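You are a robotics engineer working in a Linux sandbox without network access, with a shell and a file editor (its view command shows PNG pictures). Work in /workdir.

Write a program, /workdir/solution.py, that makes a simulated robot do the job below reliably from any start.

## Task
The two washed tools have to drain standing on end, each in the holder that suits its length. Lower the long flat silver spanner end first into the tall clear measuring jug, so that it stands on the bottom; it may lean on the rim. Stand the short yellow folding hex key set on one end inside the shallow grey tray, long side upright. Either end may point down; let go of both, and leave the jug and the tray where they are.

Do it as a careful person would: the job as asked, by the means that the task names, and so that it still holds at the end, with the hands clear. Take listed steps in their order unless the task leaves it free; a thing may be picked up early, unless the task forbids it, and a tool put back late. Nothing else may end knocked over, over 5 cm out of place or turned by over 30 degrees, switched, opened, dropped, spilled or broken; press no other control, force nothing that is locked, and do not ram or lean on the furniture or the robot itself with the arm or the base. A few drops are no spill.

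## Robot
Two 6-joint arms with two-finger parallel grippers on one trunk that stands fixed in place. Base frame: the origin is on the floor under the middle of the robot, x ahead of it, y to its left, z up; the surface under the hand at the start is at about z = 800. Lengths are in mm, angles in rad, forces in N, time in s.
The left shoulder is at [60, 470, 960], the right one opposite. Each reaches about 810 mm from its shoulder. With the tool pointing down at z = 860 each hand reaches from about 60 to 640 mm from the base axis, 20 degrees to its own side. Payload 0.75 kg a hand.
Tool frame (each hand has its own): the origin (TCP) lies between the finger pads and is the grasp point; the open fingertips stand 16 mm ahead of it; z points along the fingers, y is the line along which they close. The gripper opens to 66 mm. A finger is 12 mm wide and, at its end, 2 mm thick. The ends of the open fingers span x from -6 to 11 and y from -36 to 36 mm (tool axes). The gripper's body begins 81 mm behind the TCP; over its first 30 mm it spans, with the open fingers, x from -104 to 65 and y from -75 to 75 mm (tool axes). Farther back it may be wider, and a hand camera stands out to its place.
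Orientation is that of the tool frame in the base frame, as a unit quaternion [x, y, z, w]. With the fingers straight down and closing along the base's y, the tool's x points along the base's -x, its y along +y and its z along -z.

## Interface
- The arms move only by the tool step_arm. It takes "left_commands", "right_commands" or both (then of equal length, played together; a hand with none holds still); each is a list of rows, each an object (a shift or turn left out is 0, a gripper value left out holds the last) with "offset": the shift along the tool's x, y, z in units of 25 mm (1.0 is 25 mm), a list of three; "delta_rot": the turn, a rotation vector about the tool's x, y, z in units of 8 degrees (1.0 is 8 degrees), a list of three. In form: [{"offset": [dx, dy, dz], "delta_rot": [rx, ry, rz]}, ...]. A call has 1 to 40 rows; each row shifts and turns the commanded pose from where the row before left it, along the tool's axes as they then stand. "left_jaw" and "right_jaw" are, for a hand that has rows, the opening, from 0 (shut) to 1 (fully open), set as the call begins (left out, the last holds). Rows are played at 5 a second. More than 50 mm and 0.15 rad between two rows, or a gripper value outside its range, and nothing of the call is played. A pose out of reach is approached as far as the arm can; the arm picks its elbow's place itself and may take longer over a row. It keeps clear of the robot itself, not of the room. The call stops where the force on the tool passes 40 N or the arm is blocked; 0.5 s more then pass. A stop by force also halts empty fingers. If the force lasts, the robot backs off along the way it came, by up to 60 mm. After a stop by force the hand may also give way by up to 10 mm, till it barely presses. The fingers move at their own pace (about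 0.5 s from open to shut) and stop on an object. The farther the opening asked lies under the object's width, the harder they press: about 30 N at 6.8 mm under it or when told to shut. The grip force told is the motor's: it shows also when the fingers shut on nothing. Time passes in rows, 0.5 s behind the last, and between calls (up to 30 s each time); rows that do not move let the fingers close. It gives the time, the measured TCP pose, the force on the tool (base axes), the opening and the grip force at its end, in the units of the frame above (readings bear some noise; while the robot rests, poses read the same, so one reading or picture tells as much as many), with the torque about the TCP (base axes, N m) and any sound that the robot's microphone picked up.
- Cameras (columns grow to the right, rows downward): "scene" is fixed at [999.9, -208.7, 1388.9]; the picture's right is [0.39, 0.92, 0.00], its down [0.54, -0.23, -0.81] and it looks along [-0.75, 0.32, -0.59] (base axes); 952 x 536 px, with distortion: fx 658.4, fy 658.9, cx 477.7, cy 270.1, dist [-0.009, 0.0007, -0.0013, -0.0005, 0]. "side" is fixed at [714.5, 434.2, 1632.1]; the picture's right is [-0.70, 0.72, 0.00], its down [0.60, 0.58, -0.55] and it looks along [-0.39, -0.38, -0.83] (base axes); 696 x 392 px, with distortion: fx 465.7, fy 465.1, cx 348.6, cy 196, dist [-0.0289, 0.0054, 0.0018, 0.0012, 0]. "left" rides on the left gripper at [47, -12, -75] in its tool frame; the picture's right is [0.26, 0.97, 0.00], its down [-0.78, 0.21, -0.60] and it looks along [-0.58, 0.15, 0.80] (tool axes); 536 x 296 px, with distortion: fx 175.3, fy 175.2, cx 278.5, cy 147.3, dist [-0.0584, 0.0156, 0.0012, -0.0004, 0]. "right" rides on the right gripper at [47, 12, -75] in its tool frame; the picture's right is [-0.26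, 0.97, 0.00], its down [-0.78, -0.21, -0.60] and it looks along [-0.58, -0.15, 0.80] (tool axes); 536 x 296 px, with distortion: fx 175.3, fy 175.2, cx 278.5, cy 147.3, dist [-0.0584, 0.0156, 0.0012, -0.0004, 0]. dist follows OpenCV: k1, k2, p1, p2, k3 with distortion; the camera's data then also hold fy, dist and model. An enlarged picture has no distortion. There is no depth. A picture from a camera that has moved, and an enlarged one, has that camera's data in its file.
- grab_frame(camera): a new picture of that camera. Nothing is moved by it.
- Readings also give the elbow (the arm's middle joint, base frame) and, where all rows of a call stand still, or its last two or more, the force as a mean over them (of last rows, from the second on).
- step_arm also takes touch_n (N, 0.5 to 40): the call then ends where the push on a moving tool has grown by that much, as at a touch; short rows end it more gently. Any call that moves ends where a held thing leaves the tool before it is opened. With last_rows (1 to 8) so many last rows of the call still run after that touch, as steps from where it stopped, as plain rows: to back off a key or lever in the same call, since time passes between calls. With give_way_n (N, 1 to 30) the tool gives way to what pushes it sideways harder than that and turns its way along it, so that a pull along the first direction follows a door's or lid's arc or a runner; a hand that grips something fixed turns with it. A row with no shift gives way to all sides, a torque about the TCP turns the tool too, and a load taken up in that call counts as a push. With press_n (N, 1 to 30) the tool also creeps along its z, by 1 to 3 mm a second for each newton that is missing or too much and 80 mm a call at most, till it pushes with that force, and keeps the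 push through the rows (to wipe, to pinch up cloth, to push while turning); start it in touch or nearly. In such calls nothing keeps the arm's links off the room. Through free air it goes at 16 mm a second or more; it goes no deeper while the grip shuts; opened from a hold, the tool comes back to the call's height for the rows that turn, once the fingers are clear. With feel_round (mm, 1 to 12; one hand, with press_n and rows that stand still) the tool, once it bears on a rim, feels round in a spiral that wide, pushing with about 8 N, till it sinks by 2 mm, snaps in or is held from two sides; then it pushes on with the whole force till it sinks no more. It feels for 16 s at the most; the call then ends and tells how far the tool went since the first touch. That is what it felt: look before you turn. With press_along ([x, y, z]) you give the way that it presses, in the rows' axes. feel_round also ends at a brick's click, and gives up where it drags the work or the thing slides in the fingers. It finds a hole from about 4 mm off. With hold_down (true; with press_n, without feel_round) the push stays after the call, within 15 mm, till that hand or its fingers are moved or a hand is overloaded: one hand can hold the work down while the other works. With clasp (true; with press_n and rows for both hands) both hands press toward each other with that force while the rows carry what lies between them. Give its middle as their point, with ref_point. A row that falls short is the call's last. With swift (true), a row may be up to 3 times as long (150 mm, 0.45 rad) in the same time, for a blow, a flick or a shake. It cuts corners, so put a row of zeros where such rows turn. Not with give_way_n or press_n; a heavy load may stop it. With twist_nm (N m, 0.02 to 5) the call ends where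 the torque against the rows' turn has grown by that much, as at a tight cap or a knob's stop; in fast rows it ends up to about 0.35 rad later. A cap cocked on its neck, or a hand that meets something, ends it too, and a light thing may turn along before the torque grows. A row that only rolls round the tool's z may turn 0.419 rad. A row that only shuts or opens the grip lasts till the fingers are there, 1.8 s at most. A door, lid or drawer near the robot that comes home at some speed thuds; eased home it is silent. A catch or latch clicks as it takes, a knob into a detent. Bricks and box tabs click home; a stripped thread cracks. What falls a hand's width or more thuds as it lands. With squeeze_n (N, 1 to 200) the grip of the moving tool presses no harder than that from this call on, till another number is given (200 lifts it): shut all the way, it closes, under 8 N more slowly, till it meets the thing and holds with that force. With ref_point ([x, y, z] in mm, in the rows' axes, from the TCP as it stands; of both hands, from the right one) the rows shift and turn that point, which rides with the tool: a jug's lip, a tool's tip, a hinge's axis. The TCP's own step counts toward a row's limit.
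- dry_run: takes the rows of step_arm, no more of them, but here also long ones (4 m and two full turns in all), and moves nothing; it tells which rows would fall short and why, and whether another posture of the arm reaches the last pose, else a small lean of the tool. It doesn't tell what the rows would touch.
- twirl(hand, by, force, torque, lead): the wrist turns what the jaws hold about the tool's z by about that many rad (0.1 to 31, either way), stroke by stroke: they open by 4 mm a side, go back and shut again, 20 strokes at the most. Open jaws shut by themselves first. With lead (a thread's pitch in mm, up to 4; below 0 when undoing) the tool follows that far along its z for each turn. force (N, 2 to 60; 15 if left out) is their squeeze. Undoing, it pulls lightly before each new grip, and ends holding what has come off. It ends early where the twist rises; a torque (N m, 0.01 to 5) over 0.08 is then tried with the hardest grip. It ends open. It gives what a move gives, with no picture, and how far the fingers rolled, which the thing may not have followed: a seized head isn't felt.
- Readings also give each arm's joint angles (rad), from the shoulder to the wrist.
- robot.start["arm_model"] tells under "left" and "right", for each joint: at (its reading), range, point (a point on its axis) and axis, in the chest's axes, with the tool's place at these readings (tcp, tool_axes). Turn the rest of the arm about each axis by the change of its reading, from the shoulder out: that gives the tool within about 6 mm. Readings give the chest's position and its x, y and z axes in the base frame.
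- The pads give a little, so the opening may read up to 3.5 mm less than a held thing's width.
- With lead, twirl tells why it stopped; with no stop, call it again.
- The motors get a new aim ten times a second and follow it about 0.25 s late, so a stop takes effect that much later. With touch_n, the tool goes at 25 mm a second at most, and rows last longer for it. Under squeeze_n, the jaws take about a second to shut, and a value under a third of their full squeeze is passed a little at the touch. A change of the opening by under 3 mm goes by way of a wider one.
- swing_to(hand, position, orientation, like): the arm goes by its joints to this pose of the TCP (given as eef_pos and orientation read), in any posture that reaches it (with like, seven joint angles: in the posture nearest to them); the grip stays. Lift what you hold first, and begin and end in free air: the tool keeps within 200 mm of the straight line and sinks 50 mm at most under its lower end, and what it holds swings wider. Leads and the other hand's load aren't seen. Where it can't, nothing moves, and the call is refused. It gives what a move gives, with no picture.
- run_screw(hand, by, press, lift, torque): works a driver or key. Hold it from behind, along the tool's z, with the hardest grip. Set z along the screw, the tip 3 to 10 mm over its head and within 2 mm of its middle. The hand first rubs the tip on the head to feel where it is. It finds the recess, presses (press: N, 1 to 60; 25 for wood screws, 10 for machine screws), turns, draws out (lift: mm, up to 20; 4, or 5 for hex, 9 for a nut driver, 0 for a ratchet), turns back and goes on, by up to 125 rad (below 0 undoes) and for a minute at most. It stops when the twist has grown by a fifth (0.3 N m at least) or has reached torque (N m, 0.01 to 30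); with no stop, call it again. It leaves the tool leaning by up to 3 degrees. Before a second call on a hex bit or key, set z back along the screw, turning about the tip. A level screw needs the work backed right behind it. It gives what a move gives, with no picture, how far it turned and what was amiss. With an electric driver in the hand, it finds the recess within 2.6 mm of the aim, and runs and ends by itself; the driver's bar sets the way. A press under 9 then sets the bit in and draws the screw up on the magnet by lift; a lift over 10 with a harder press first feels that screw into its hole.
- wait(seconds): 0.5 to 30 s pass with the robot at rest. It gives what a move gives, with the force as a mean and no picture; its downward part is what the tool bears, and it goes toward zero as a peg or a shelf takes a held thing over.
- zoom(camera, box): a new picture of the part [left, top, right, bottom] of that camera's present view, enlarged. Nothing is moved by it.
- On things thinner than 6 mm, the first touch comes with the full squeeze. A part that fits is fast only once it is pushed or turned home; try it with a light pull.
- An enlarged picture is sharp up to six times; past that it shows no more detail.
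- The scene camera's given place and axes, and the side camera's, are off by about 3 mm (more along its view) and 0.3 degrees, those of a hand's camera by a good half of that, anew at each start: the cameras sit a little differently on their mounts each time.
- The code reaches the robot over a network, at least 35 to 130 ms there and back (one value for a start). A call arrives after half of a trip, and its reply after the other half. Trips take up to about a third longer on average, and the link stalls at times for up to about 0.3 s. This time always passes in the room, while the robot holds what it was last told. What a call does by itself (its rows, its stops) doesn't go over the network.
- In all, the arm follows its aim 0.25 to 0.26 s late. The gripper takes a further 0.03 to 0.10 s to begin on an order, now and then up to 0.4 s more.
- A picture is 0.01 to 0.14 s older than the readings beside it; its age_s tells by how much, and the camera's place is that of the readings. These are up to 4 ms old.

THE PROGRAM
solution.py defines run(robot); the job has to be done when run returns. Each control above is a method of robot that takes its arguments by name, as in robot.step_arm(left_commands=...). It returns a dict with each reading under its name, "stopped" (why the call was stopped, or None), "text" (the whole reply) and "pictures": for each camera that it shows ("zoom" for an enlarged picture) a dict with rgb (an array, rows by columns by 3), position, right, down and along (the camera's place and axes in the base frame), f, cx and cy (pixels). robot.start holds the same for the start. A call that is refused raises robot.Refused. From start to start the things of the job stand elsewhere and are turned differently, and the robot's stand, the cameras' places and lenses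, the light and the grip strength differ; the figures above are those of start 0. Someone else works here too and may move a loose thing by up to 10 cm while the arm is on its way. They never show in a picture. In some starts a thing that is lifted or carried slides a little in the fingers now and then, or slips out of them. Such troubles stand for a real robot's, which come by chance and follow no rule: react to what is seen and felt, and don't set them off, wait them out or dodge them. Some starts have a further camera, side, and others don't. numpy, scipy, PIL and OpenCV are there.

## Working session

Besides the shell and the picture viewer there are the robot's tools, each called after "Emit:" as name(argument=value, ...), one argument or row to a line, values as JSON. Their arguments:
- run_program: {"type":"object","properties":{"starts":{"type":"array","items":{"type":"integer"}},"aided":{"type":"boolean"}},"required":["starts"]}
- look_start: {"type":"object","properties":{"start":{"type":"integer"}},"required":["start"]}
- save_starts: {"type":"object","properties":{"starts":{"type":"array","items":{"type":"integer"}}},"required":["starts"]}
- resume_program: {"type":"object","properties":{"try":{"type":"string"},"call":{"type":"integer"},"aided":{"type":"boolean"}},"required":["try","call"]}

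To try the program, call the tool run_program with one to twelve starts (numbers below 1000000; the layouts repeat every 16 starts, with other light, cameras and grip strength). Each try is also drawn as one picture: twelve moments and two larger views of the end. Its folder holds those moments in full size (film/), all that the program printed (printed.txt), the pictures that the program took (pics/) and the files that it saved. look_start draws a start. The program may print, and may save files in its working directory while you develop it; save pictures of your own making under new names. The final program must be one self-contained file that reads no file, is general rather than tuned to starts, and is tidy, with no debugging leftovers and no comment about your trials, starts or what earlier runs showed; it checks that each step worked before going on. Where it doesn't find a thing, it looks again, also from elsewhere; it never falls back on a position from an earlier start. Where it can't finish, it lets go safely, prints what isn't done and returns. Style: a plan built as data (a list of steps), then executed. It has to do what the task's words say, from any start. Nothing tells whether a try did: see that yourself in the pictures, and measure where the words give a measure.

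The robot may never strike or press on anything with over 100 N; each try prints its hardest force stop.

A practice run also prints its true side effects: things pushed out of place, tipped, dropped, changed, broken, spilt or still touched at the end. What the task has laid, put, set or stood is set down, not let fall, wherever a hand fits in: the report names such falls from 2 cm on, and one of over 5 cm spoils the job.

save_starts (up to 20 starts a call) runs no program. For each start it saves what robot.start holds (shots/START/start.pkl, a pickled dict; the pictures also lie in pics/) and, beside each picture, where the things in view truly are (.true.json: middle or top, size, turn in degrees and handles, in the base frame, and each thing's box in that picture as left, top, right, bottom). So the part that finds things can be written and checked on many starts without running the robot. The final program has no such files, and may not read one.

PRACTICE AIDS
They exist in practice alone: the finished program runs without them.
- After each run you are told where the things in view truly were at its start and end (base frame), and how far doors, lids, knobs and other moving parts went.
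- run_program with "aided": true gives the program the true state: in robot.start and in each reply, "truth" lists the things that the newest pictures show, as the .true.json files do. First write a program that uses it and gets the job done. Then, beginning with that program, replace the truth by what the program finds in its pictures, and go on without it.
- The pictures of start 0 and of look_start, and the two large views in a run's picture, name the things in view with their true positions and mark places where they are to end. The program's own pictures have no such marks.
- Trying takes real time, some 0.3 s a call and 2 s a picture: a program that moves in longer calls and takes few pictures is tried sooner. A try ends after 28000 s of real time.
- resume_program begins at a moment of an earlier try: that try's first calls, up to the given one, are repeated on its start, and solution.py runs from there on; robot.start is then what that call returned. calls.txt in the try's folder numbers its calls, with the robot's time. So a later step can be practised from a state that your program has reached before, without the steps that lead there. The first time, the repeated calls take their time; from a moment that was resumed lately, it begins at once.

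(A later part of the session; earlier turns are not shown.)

View /workdir/pics/a.png

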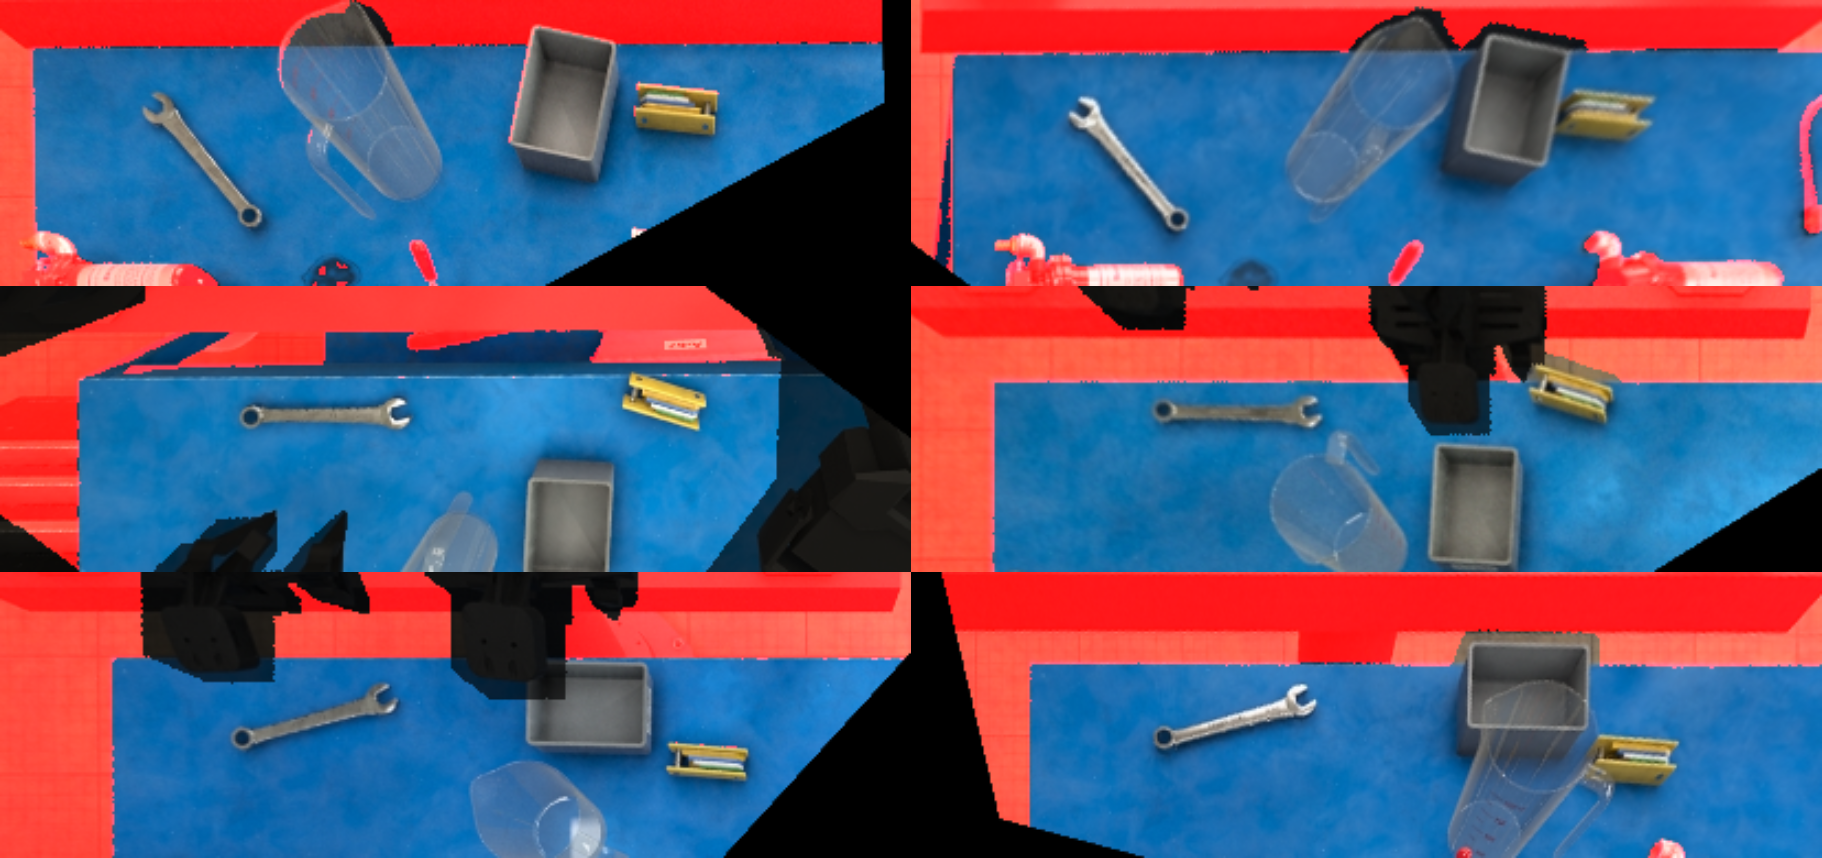

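```bash
cd /workdir; ls; wc -l src/*.py dev/*.py; cat src/0* src/10_geometry.py src/20_arm.py src/30_shapes.py
```

```text
__pycache__
build.sh
dev
exp
mk.sh
mont.py
pics
runs
shots
solution.py
src
src_old1
src_old2
start0
truth.py
   97 src/10_geometry.py
   94 src/20_arm.py
  190 src/30_shapes.py
  248 src/40_vision.py
  221 src/50_planning.py
   93 src/60_rig.py
  145 src/65_bench.py
  266 src/70_steps.py
   25 dev/ev.py
   72 dev/kin.py
    9 dev/lg.py
   25 dev/lib.py
   24 dev/notes.py
   43 dev/shim.py
   28 dev/sim.py
    6 dev/simrep.py
   23 dev/t1.py
   10 dev/t10.py
   12 dev/t11.py
   12 dev/t12.py
   15 dev/t13.py
   20 dev/t14.py
   13 dev/t15.py
    8 dev/t16.py
   11 dev/t17.py
   16 dev/t2.py
   15 dev/t3.py
   22 dev/t4.py
   11 dev/t5.py
   33 dev/t6.py
    4 dev/t7.py
   27 dev/t8.py
   15 dev/t9.py
   14 dev/v.py
 1867 total
"""Stand the spanner in the measuring jug and the hex key set in the tray.

Each tool is gripped near one end with a slanted hand, upended in the air, and lowered into its
holder.  The arms' readings are some degrees off, so every approach is corrected by fitting the
things' outlines to pictures.  Lengths are in mm, angles in rad, poses are 4 x 4 matrices.
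"""
import functools
import itertools
from collections import namedtuple

import cv2
import numpy as np
from scipy.spatial.transform import Rotation

BENCH_Z = 800.0
DEG = np.pi / 180
X, Y, Z = np.eye(3)
inv = np.linalg.inv


class Setback(Exception):
    """A step did not work out; the text says what was seen or felt."""


class Impasse(Setback):
    """The job cannot go on until the held tool is laid down again."""


# ------------------------------------------------------------------------------------ geometry

def turn(axis, angle):
    return cv2.Rodrigues(np.asarray(axis, float) * angle)[0]


def pose(rotation=np.eye(3), position=(0, 0, 0)):
    result = np.eye(4)
    result[:3, :3], result[:3, 3] = rotation, position
    return result


def shifted(frame, shift):
    return pose(frame[:3, :3], frame[:3, 3] + shift)


def placed(frame, points):
    return np.asarray(points, float) @ frame[:3, :3].T + frame[:3, 3]


def nudges(pivot, moves):
    """Rigid motions from rows of a shift and a rotation vector about the pivot."""
    moves = np.atleast_2d(moves)
    result = np.tile(np.eye(4), (len(moves), 1, 1))
    result[:, :3, :3] = Rotation.from_rotvec(moves[:, 3:]).as_matrix()
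    result[:, :3, 3] = pivot + moves[:, :3] - result[:, :3, :3] @ pivot
    return result


def unit(vectors):
    return vectors / (np.linalg.norm(vectors, axis=-1, keepdims=True) + 1e-12)


def heading(angle):
    return np.stack([np.cos(angle), np.sin(angle), np.zeros_like(angle)], -1)


def rotation_between(a, b):
    return Rotation.from_matrix(a[:3, :3].T @ b[:3, :3]).as_rotvec()


def apart(a, b):
    """Distance and angle between two poses."""
    return np.linalg.norm(a[:3, 3] - b[:3, 3]), np.linalg.norm(rotation_between(a, b))


def straight(a, b, stride=20.0):
    """Poses along the straight way from a to b, both included."""
    distance, angle = apart(a, b)
    spin = rotation_between(a, b)
    return [pose(a[:3, :3] @ turn(spin, t), a[:3, 3] + t * (b[:3, 3] - a[:3, 3]))
            for t in np.linspace(0, 1, int(max(distance / stride, angle / 0.08)) + 2)]


def box(xs, ys, zs):
    """The eight corners of a box; corner i has the upper x, y, z where bit 4, 2, 1 of i is set."""
    return np.array(list(itertools.product(xs, ys, zs)), float)


BOX_EDGES = [(i, i | bit) for bit in (4, 2, 1) for i in range(8) if not i & bit]


def along_edges(corners, spacing):
    """Points on the twelve edges of a box, which may be tapered or sheared."""
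    return np.unique(np.concatenate([
        np.linspace(corners[i], corners[j], int(np.linalg.norm(corners[i] - corners[j]) / spacing) + 2)
        for i, j in BOX_EDGES]), axis=0)


# ---------------------------------------------------------------------------------------- arms

FULL_GAP = 66.0
FINGERTIP = np.array([0.0, 0.0, 11.0])
HAND_CAMERA = np.array([47.0, 12.0, -75.0])     # on the right hand; the left one is its mirror image
WIDE_SIGHT = np.array([-0.22, -0.06, 0.97])     # the middle of what that camera sees beyond the fingers
HAND_BLOCKS = [box((-25, 25), (-75, 75), (-108, -78)),
               box((37, 63), (-24, 24), (-97, -70)),
               box((-117, -60), (-27, 27), (-147, -95)),
               box((-60, 30), (-30, 30), (-145, -90)),
               box((-36, 36), (-36, 36), (-230, -145))]


def finger_blocks(gap):
    """The two wedge-shaped fingers in the tool frame."""
    blocks = []
    for side in (1, -1):
        wedge = box((-28, 28), (4, 24), (-54, 0))
        wedge[1::2] = box((-6, 8), (0, 3), (15,))
        for block in (wedge, box((-28, 28), (4, 36), (-78, -52))):
            blocks.append((block + gap / 2 * Y) * (1, side, 1))
    return blocks


class Arm:
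    """Shape and kinematics of one arm: waist, shoulder, elbow, forearm roll, pitch and roll."""

    def __init__(self, side, start):
        model = start["arm_model"][side]
        points = np.array(model["point"]) + start["chest position"]
        tcp = np.array(model["tcp"]) + start["chest position"]
        self.side = side
        self.mirror = 1 if side == "right" else -1
        self.shoulder = points[1]
        self.upper, self.fore, self.hand = np.linalg.norm(
            np.diff([points[1], points[3], points[5], tcp], axis=0), axis=1)
        upper = points[3] - points[1]
        outward = heading(self.mirror * model["at"][0])
        self.crank = np.arctan2(upper @ outward, upper[2]) - model["at"][1]
        self.limits = np.delete(model["range"], 2, axis=0)

    def frames(self, joints):
        """Poses of the upper arm, the forearm and the tool; each z runs along its link."""
        waist, shoulder, elbow, twist, pitch, roll = joints
        base = turn(Z, self.mirror * waist)
        upper = pose(base @ turn(Y, shoulder + self.crank), self.shoulder)
        fore = pose(base @ turn(Y, shoulder + elbow), placed(upper, self.upper * Z))
        axes = fore[:3, :3] @ turn(Z, self.mirror * twist) @ turn(Y, pitch) @ turn(Z, self.mirror * roll)
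        return upper, fore, pose(axes, placed(fore, self.fore * Z) + self.hand * axes[:, 2])

    def tool(self, joints):
        return self.frames(joints)[2]

    def solve(self, tool):
        """Joint angles for a tool pose, elbow up and wrist pitched down; None if out of reach."""
        wrist = placed(tool, -self.hand * Z) - self.shoulder
        reach = np.linalg.norm(wrist)
        if not 100 < reach < self.upper + self.fore - 1:
            return None
        slope = np.arctan2(np.hypot(wrist[0], wrist[1]), wrist[2])
        difference = self.upper ** 2 - self.fore ** 2
        upper = slope - np.arccos((reach ** 2 + difference) / (2 * self.upper * reach))
        fore = slope + np.arccos((reach ** 2 - difference) / (2 * self.fore * reach))
        waist = np.arctan2(wrist[1], wrist[0])
        rest = (turn(Z, waist) @ turn(Y, fore)).T @ tool[:3, :3]
        return np.array([self.mirror * waist, upper - self.crank, fore - upper + self.crank,
                         self.mirror * np.arctan2(rest[1, 2], rest[0, 2]),
                         np.arccos(np.clip(rest[2, 2], -1, 1)),
                         self.mirror * np.arctan2(rest[2, 1], -rest[2, 0])])

    def slack(self, joints):
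        """The least angle to a joint's limit, to the stretched elbow or to the straight wrist."""
        if joints is None:
            return -1.0
        return min((joints - self.limits[:, 0]).min(), (self.limits[:, 1] - joints).min(),
                   (joints[2] - self.crank - 0.1) / 2, joints[4] - 0.15)

    def sweep(self, first, last):
        """Joint angles from first to last, in steps that fit the rows of a move."""
        samples = [self.tool(joints) for joints in np.linspace(first, last, 9)]
        distance, angle = np.max([apart(a, b) for a, b in zip(samples, samples[1:])], axis=0) * 8
        return np.linspace(first, last, int(max(distance / 30, angle / 0.11)) + 2)

    def link_blocks(self, joints):
        upper, fore, _ = self.frames(joints)
        return [box((-75, 75), (-75, 75), (-125, 40)) + self.shoulder,
                placed(upper, box((-85, 30), (-40, 40), (0, self.upper))),
                placed(fore, box((-40, 40), (-45, 45), (-70, self.fore + 20)))]

    def blocks(self, joints, tool, gap):
        """Boxes that cover the whole arm, in the base frame."""
        return self.link_blocks(joints) + [placed(tool, block) for block in HAND_BLOCKS + finger_blocks(gap)]


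# -------------------------------------------------------------------------------------- shapes

# Points on a contour with its tangent and its outward side; the kind of edge that it shows in a
# picture, and the contrast that counts as a clear edge.
Contour = namedtuple("Contour", "points tangents outward kind contrast")


def segment(a, b, spacing):
    a, b = np.asarray(a, float), np.asarray(b, float)
    count = max(2, int(np.linalg.norm(b - a) / spacing))
    return a + np.outer((np.arange(count) + 0.5) / count, b - a), np.tile(unit(b - a), (count, 1))


def arc(centre, radius, first, last, count):
    angles = np.linspace(first, last, count)
    return centre + radius * heading(angles), heading(angles + np.pi / 2), heading(angles)


def contour(pieces, kind, contrast):
    return Contour(*(np.concatenate(part) for part in zip(*pieces)), kind, contrast)


def silhouette(corners, eye, spacing, inset=0.0):
    """Pieces of contour on those edges of an upright box that bound it as seen from the eye."""
    centre = corners.mean(axis=0)
    pieces = []
    for i, j in BOX_EDGES:
        outward = np.sign((corners[i] + corners[j]) / 2 - centre)
        facing = (outward * (eye - corners[i]))[outward != 0] > 0
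        if facing[0] != facing[1]:
            points, tangents = segment(corners[i], corners[j], spacing)
            pieces.append((points - inset * outward, tangents, np.tile(outward, (len(points), 1))))
    return pieces


def sight_crosses(corners, eye, points, until=np.inf):
    """Whether the line from the eye through each point meets an upright box."""
    ends = (corners[[0, -1], None] - eye) / (points - eye + 1e-9)
    enter, leave = ends.min(axis=0).max(axis=1), ends.max(axis=0).min(axis=1)
    return (enter < leave) & (enter < until)


def only(outline, keep):
    return Contour(*(part[keep] for part in outline[:3]), *outline[3:])


class Spanner:
    """x runs from the ring to the open jaws, z through the flat."""
    name = "spanner"
    half = np.array([112.5, 20.5, 6.0])
    rests = [pose(position=5.5 * Z)]
    yaws = np.arange(0, 360, 4) * DEG
    colour, body = "grey", np.linspace((-80, 0, 0), (80, 0, 0), 17)
    blocks = [box((-113, -80), (-15, 15), (-6, 6)), box((-80, 70), (-11, 11), (-4, 4)), box((70, 113), (-21, 21), (-5, 5))]
    waist, plain_share = np.array([0.0, 18.0, 5.0]), 0.2
    opening, parting, grip_offset, tip_height = 46.0, 36.0, 34.0, 0.0
    ring, ring_radius, head, head_radius = np.array([-97.5, 0, 0]), 14.7, np.array([94.0, 1.8, 0]), 20.3
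    shank = [(-80.0, 8.5), (36.0, 9.5), (57.0, 10.7), (71.0, 13.0)]

    def outline(self, eye, kind="warm", contrast=0.35):
        face = np.sign(eye[2]) * Z
        pieces = [arc(self.ring + 5.5 * face, self.ring_radius, 50 * DEG, 310 * DEG, 18)]
        for side in (1, -1):
            pieces.append(arc(self.head + 4 * face, self.head_radius, side * 50 * DEG, side * 130 * DEG, 7))
            for (x0, y0), (x1, y1) in zip(self.shank, self.shank[1:]):
                points, tangents = segment((x0, side * y0, 0), (x1, side * y1, 0), 7)
                pieces.append((points + 2 * face, tangents, np.tile(side * Y, (len(points), 1))))
        return [contour(pieces, kind, contrast)]

    def outline_aloft(self, eye):
        """Off the bench the bare metal mirrors any colour, so every kind of edge counts."""
        return self.outline(eye, "any", 0.25)

    def is_legible(self, eye):
        """Seen edge-on, its outline is a mere line that would suit any edge."""
        return abs(unit(eye)[2]) > 0.3


class HexKeySet:
    """Two yellow plates with the keys between them; x is the long side, y crosses the plates."""
    name = "hex key set"
    half = np.array([52.5, 18.0, 14.0])
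    rests = [pose(position=14 * Z), pose(turn(X, 90 * DEG), 18 * Z)]
    yaws = np.arange(0, 180, 6) * DEG
    colour, body = "yellow", box(np.linspace(-36, 36, 5), (-16, 16), (-12, 12))
    blocks = [box((-53, 53), (-18, 18), (-14, 14))]
    waist, plain_share = np.array([0.0, 36.0, 28.0]), 0.2
    opening, parting, grip_offset, tip_height = 60.0, 66.0, 22.0, 6.0
    plates = [box((-52.5, 52.5), ys, (-14, 14)) for ys in ((-18, -13.5), (13.5, 18))]
    keys = box((-48, 48), (-13.5, 13.5), (-11, 11))

    def outline(self, eye):
        outlines = []
        for plate, other in (self.plates, self.plates[::-1]):
            edges = contour(silhouette(plate, eye, 4.5, inset=0.4), "warm", 0.25)
            hidden = sight_crosses(other, eye, edges.points) | sight_crosses(self.keys, eye, edges.points)
            outlines.append(only(edges, ~hidden)[:3])
        return [contour(outlines, "warm", 0.25)]

    outline_aloft = outline

    def is_legible(self, eye):
        return True


class Tray:
    """The origin lies on the bench under its middle; x is the long side."""
    name = "tray"
    half = np.array([77.5, 55.0, 45.0])
    rests = [pose()]
    yaws = np.arange(0, 180, 5) * DEG
    colour, body = "grey", box(np.linspace(-65, 65, 5), np.linspace(-42, 42, 4), (45,))
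    blocks = [box(xs, ys, (0, 45)) for xs, ys in (((-78, 78), (-55, -50)), ((-78, 78), (50, 55)),
                                                  ((-78, -72), (-55, 55)), ((72, 78), (-55, 55)))]
    blocks.append(box((-76, 76), (-53, 53), (0, 4)))
    floor, leeway, plain_share = 4.0, 7 * DEG, 0.2

    @staticmethod
    def sides(length, width, z):
        pieces = []
        for out, reach, run, span in ((X, length, Y, width), (Y, width, X, length)):
            for side in (out, -out):
                points, tangents = segment(-run * (span - 7), run * (span - 7), 8)
                pieces.append((points + side * reach + z * Z, tangents, np.tile(side, (len(points), 1))))
        return pieces

    def outline(self, eye):
        length, width, height = self.half
        outer = contour(self.sides(length, width, height), "warm", 0.2)
        inner = contour(self.sides(length - 4.5, width - 4.5, height), "any", 0.15)
        foot = contour(self.sides(length - 2.5, width - 2.5, 0.5), "warm", 0.2)
        facing = np.sum((eye - foot.points) * foot.outward, axis=1) > 0.12 * eye[2]
        return [outer, inner] + ([only(foot, facing)] if facing.any() else [])

    def stances(self, tool):
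        """Poses in which a tool may stand in the tray, each with how far it may be off."""
        for foot in box((-45, -15, 15, 45), (-18, 18), (self.floor,)):
            for yaw in np.arange(0, 180, 30) * DEG:
                axes = turn(Z, yaw) @ turn(Y, -90 * DEG)
                yield pose(axes, placed(pose(axes, foot), tool.half * X)), freedom((8, 9, 1), (0, 0, 9 * DEG))

    def contains(self, foot):
        return np.all(abs(foot[:2]) < self.half[:2] - 20)


class Jug:
    """The origin lies on the bench under the middle of its bottom; x points to the handle."""
    name = "jug"
    half = np.array([71.0, 60.0, 145.0])
    rests = [pose()]
    yaws = np.arange(0, 360, 20) * DEG
    colour, body = "any", np.zeros((1, 3))
    floor, leeway, plain_share = 4.0, 20 * DEG, 0.6
    height, rim, base = 145.0, 59.3, 48.0
    blocks = [placed(pose(turn(Z, angle)), box((56, 59), (-11, 11), (0, 145))) for angle in np.arange(0, 360, 20) * DEG]
    blocks += [box((-42, 42), (-42, 42), (0, 4)), box((-72, -56), (-10, 10), (120, 145)), box((56, 104), (-11, 11), (25, 136))]

    def lip(self, angles):
        bulge = 11.5 * np.exp(-((angles % (2 * np.pi) - np.pi) / (19 * DEG)) ** 2)
        return (self.rim + bulge)[:, None] * heading(angles) + self.height * Z

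    def outline(self, eye):
        angles = np.arange(0, 360, 6) * DEG
        rim = self.lip(angles), unit(self.lip(angles + 0.01) - self.lip(angles)), heading(angles)
        bottom = arc(self.floor * Z, self.base - 2, 0, 2 * np.pi, 24)
        lines = contour([rim, bottom], "line", 0.04)
        cone = self.base + (self.rim - self.base) * eye[2] / self.height
        if np.hypot(eye[0], eye[1]) < 1.3 * cone:
            return [lines]
        toward, spread = np.arctan2(eye[1], eye[0]), np.arccos(cone / np.hypot(eye[0], eye[1]))
        walls = [arc(Z, self.base, toward - 0.9 * spread, toward + 0.9 * spread, 14)]
        for out in heading(toward + np.array([spread, -spread])):
            points, tangents = segment(self.base * out, self.rim * out + self.height * Z, 9)
            walls.append((points, tangents, np.tile(out, (len(points), 1))))
        return [lines, contour(walls, "warm", 0.1)]

    def stances(self, tool):
        """Poses in which a tool may lean in the jug, each with how far it may be off."""
        for yaw, end, lean in itertools.product(np.arange(0, 360, 24) * DEG, (0, np.pi), np.array([33, 24, 15]) * DEG):
            reach = self.rim - 7 - (self.height - self.floor) * np.tan(lean)
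            foot = pose(turn(Z, yaw) @ turn(Y, lean - 90 * DEG), (self.floor + 1) * Z + reach * heading(yaw))
            yield foot @ pose(turn(Z, end), tool.half * X), freedom(4, np.array([12, 3, 3]) * DEG, foot[:3, :3])

    def contains(self, foot):
        return np.hypot(*foot[:2]) < self.base


SPANNER, JUG, HEX_KEY_SET, TRAY = THINGS = Spanner(), Jug(), HexKeySet(), Tray()

cat: 'src/0*': No such file or directory
```

```bash
cd /workdir; cat src/40_vision.py
```

```text
# -------------------------------------------------------------------------------------- vision

FIXED_CAMERAS = ("scene", "side")


def pick(image, pixels):
    """Values of an image at pixels given in an array of any shape; zero outside."""
    flat = np.nan_to_num(pixels, nan=-9).reshape(-1, 2).astype(np.float32)
    padded = np.zeros((-(-len(flat) // 1024), 1024, 2), np.float32)
    padded.reshape(-1, 2)[:len(flat)] = flat
    values = cv2.remap(image, padded, None, cv2.INTER_LINEAR)
    return values.reshape(-1, *image.shape[2:])[:len(flat)].reshape(pixels.shape[:-1] + image.shape[2:])


class View:
    """One picture with its camera; the blocks that stand in front of the bench are masked."""

    def __init__(self, camera, picture, blocks=()):
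        self.camera, self.picture, self.blocks = camera, picture, list(blocks)
        self.fixed = camera in FIXED_CAMERAS
        self.eye = np.asarray(picture["position"], float)
        self.axes = np.array([picture["right"], picture["down"], picture["along"]], float)
        self.rgb = cv2.GaussianBlur(picture["rgb"].astype(np.float32), (0, 0), 0.6)
        red, green, blue = cv2.split(self.rgb)
        self.warmth = (red - blue) / (red + blue + 30)
        self.light = np.log((red + green + blue) / 3 + 30)
        self.slopes = {}
        self.open = 1 - self.shadow(blocks)

    def project(self, points):
        local = (points - self.eye) @ self.axes.T
        depth = np.where(local[..., 2] > 5, local[..., 2], np.nan)
        x, y = np.clip(local[..., 0] / depth, -4, 4), np.clip(local[..., 1] / depth, -4, 4)
        k1, k2, p1, p2 = self.picture.get("dist", (0, 0, 0, 0))[:4]
        r2 = x * x + y * y
        gain = 1 + r2 * (k1 + r2 * k2)
        u = x * gain + 2 * p1 * x * y + p2 * (r2 + 2 * x * x)
        v = y * gain + 2 * p2 * x * y + p1 * (r2 + 2 * y * y)
        return np.stack([self.picture["cx"] + self.picture["f"] * u,
                         self.picture["cy"] + self.picture.get("fy", self.picture["f"]) * v], -1)

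    def shadow(self, blocks):
        """An image that is 1 where some boxes show."""
        image = np.zeros(self.light.shape, np.float32)
        for block in blocks:
            pixels = self.project(along_edges(block, 15))
            pixels = pixels[~np.isnan(pixels[:, 0])]
            if len(pixels) > 2:
                cv2.fillConvexPoly(image, cv2.convexHull(pixels.round().astype(np.int32)), 1)
        return image

    def without(self, blocks):
        return View(self.camera, self.picture, self.blocks + blocks)

    def sees(self, points):
        return pick(self.open, self.project(points)) > 0.99

    def scale(self, point):
        """Pixels to a millimetre at a point."""
        return self.picture["f"] / max((point - self.eye) @ self.axes[2], 20)

    def colour(self, name):
        """How well each pixel suits a colour, from 0 to 1."""
        red, green, blue = cv2.split(self.rgb)
        if name == "yellow":
            value = ((np.minimum(red, green) - blue) / (red + blue + 30) - 0.12) / 0.1
        elif name == "grey":
            value = np.minimum(0.38 - abs(self.warmth + 0.03), 0.2 - self.warmth) / 0.15
        elif name == "bench":
            value = np.minimum((-self.warmth - 0.28) / 0.08, (blue - 60) / 20)
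        else:
            value = np.ones_like(red)
        return np.clip(value, 0, 1)

    def edge(self, outline, pixels, normals, blur):
        """Strength of the outline's kind of edge across the normals; 1 is a clear edge."""
        if (outline.kind, blur) not in self.slopes:
            layers = {"warm": [self.warmth], "line": [self.light], "any": [self.warmth, self.light]}[outline.kind]
            orders = ((2, 0), (1, 1), (0, 2)) if outline.kind == "line" else ((1, 0), (0, 1))
            self.slopes[outline.kind, blur] = cv2.merge([
                cv2.Sobel(cv2.GaussianBlur(layer, (0, 0), blur), -1, *order)
                for layer in layers for order in orders]) * (blur + 0.5) * (blur if outline.kind == "line" else 0.31)
        slopes = pick(self.slopes[outline.kind, blur], pixels)
        u, v = normals[..., 0], normals[..., 1]
        if outline.kind == "line":
            across = slopes[..., 0] * u * u + 2 * slopes[..., 1] * u * v + slopes[..., 2] * v * v
            strength = -across - abs(slopes[..., 0] + slopes[..., 2] - across)
            return np.nan_to_num(strength) / 4 / outline.contrast
        across = slopes[..., 0::2] * u[..., None] + slopes[..., 1::2] * v[..., None]
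        lengthwise = slopes[..., 0::2] * v[..., None] - slopes[..., 1::2] * u[..., None]
        strength = -across[..., 0] if outline.kind == "warm" else np.linalg.norm(across, axis=-1)
        return np.nan_to_num(strength - np.linalg.norm(lengthwise, axis=-1)) / outline.contrast

    def trace(self, outline_of, frame):
        """The outlines of a thing at a pose: each with its points, pixels and outward normals."""
        for outline in outline_of(placed(inv(frame), self.eye)):
            points = placed(frame, outline.points)
            pixels = self.project(points)
            tangents = unit(self.project(placed(frame, outline.points + outline.tangents)) - pixels)
            normals = tangents[:, ::-1] * (1, -1)
            outward = self.project(placed(frame, outline.points + outline.outward)) - pixels
            yield outline, points, pixels, normals * np.sign(np.sum(normals * outward, axis=1))[:, None]


# A fitted pose, the share of its outline that the pictures bear out, and the share in view.
Fit = namedtuple("Fit", "pose support seen")
UNSEEN_CREDIT = 0.3


def freedom(shift, spin, axes=np.eye(3)):
    """Columns that span how far a pose may be off: shifts along some axes and turns about them."""
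    spread = np.concatenate([np.broadcast_to(shift, 3), np.broadcast_to(spin, 3)]).astype(float)
    return (np.kron(np.eye(2), axes) * spread)[:, spread > 0]


def agreement(views, outline_of, frame, motions, blur):
    """For each small motion of a thing, how well its outline then lies on edges."""
    scores = []
    for view in views:
        for outline, points, _, normals in view.trace(outline_of, frame):
            pixels = view.project(points @ motions[:, :3, :3].transpose(0, 2, 1) + motions[:, None, :3, 3])
            strength = np.clip(view.edge(outline, pixels, normals, blur), 0, 1)
            scores.append(np.where(pick(view.open, pixels) > 0.99, strength, UNSEEN_CREDIT))
    return np.concatenate(scores, axis=1).mean(axis=1)


def rate(views, outline_of, frame):
    strengths, total = [], 0
    for view in views:
        reach = np.linspace(-1, 1, 5)[:, None, None] * max(1.0, 0.7 * view.scale(frame[:3, 3]))
        for outline, points, pixels, normals in view.trace(outline_of, frame):
            strength = view.edge(outline, pixels + reach * normals, normals, 1.0).max(axis=0)
            strengths.append(np.clip(strength, 0, 1)[view.sees(points)])
            total += len(points)
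    strengths = np.concatenate(strengths)
    return Fit(frame, strengths.sum() / max(len(strengths), 1), len(strengths) / max(total, 1))


def merit(fit):
    return fit.support * fit.seen + UNSEEN_CREDIT * (1 - fit.seen)


def snap(views, outline_of, guess, spread, pivot, offset, reaches):
    """Pull an outline onto the nearest edges; offset is the pose's departure in units of spread."""
    for reach in reaches:
        frame = nudges(pivot, spread @ offset)[0] @ guess
        probes = nudges(pivot, (offset + 0.01 * np.eye(len(offset))) @ spread.T) @ guess @ inv(frame)
        steps = np.arange(-reach, reach + 0.01, 0.25)
        rows, errors, weights = [], [], []
        for view in views:
            for outline, points, pixels, normals in view.trace(outline_of, frame):
                strength = view.edge(outline, pixels + steps[:, None, None] * normals, normals, 1.0)
                peaks = (strength[1:-1] >= strength[:-2]) & (strength[1:-1] > strength[2:])
                clear = np.clip(strength[1:-1], 0, 2) * peaks
                best = np.argmax(clear * np.exp(-(steps[1:-1, None] / reach) ** 2), axis=0)
                moved = np.array([view.project(placed(probe, points)) for probe in probes])
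                rows.append(np.nan_to_num(np.sum((moved - pixels) * normals, axis=2).T) / 0.01)
                errors.append(steps[1:-1][best])
                weights.append(np.minimum(clear[best, np.arange(len(best))], 1) ** 2 * view.sees(points))
        rows, errors, weights = (np.concatenate(part) for part in (rows, errors, weights))
        change = np.zeros(len(offset))
        for _ in range(4):
            trust = weights / (1 + ((errors - rows @ change) / (0.4 + reach / 6)) ** 2) / 2
            change = np.linalg.solve((rows.T * trust) @ rows + np.eye(len(offset)), (rows.T * trust) @ errors - offset)
        offset = offset + change
    return offset


def fit_pose(views, outline_of, guess, spread, pivot=None, trials=600):
    """The pose near a guess whose outline lies best on the pictures' edges."""
    pivot = guess[:3, 3] if pivot is None else pivot
    random = np.random.default_rng(0)
    size = spread.shape[1]
    offsets = np.zeros((1, size))
    scale = min(view.scale(guess[:3, 3]) for view in views)
    for width, blur in ((1.2, 3.0), (0.5, 2.0), (0.2, 1.0)):
        offsets = offsets[random.integers(len(offsets), size=trials)] + width * random.normal(size=(trials, size))
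        blur *= max(1, round(scale / 1.5))
        scores = agreement(views, outline_of, guess, nudges(pivot, offsets @ spread.T), blur)
        offsets = offsets[np.argsort(0.002 * np.sum(offsets ** 2, axis=1) - scores)[:trials // 50]]
    reaches = np.array([3, 3, 2, 1.5]) * max(1, scale / 1.2)
    offsets = [snap(views, outline_of, guess, spread, pivot, offset, reaches) for offset in offsets[:2]]
    return max((rate(views, outline_of, nudges(pivot, spread @ offset)[0] @ guess) for offset in offsets), key=merit)


CELL = 3.0
GRID = np.stack(np.meshgrid(np.arange(130, 760, CELL), np.arange(-620, 620, CELL), [BENCH_Z], indexing="ij"), -1)[:, :, 0]


def bench_area(views):
    """The cells of the grid that lie within the bounds of the blue bench top."""
    seen = np.array([view.sees(GRID) for view in views])
    blue = np.array([pick(view.colour("bench"), view.project(GRID)) > 0.5 for view in views])
    blue = np.all(blue | ~seen, axis=0) & seen.any(axis=0)
    blue = cv2.morphologyEx(blue.astype(np.uint8), cv2.MORPH_OPEN, np.ones((7, 7), np.uint8))
    count, labels, stats, _ = cv2.connectedComponentsWithStats(blue)
    large = [label for label in range(1, count) if stats[label, cv2.CC_STAT_AREA] > 3000]
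    left, top, width, height = cv2.boundingRect(np.isin(labels, large).astype(np.uint8))
    area = np.zeros(blue.shape, bool)
    area[top:top + height, left:left + width] = True
    return area


def likely_places(views, thing, rest, area, count):
    """Poses on the bench at which a thing's colour and its outline from above suit the pictures best."""
    margin = int(np.hypot(*thing.half[:2]) / CELL) + 2
    outlines = thing.outline(placed(inv(rest), (1, 1, 3000)))
    colours = [view.colour(thing.colour) for view in views]
    levels = functools.cache(lambda z: [view.project(GRID + z * Z) for view in views])
    slopes = functools.cache(lambda z: [[view.project(GRID + z * Z + axis) - pixels for axis in (X, Y)]
                                        for view, pixels in zip(views, levels(z))])

    @functools.cache
    def layer(index, z, sector=0):
        values = []
        for view, colour, pixels, (by_x, by_y) in zip(views, colours, levels(z), slopes(z)):
            if index is None:
                value = pick(colour, pixels)
            else:
                tangents = by_y * np.cos(sector * 15 * DEG) - by_x * np.sin(sector * 15 * DEG)
                strength = view.edge(outlines[index], pixels, unit(tangents[..., ::-1] * (-1, 1)), 1.0)
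                value = cv2.dilate(np.clip(strength, 0, 1).astype(np.float32), np.ones((3, 3)))
            values.append(np.where(pick(view.open, pixels) > 0.99, value, UNSEEN_CREDIT))
        return np.pad(np.mean(values, axis=0, dtype=np.float32), margin)

    def under(point, index, *sector):
        i, j = (point[:2] / CELL).round().astype(int) + margin
        return layer(index, 4 * round(point[2] / 4), *sector)[i:i + area.shape[0], j:j + area.shape[1]]

    scores = []
    for yaw in thing.yaws:
        frame = pose(turn(Z, yaw)) @ rest
        edges = [under(point, index, round(np.arctan2(out[1], out[0]) / (15 * DEG)) % 24)
                 for index, outline in enumerate(outlines)
                 for point, tangent, out in zip(placed(frame, outline.points), outline.tangents @ frame[:3, :3].T,
                                                outline.outward @ frame[:3, :3].T) if abs(tangent[2]) < 0.1]
        filling = [under(point, None) for point in placed(frame, thing.body)]
        scores.append(sum(edges) / len(edges) * sum(filling) / len(filling))
    best, yaws = np.where(area, np.max(scores, axis=0), 0), thing.yaws[np.argmax(scores, axis=0)]
    places = []
    for _ in range(count):
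        cell = np.unravel_index(best.argmax(), best.shape)
        if best[cell] > 0.08:
            places.append(pose(turn(Z, yaws[cell]), GRID[cell]) @ rest)
        best[np.linalg.norm(GRID - GRID[cell], axis=-1) < 20] = 0
    return places
```

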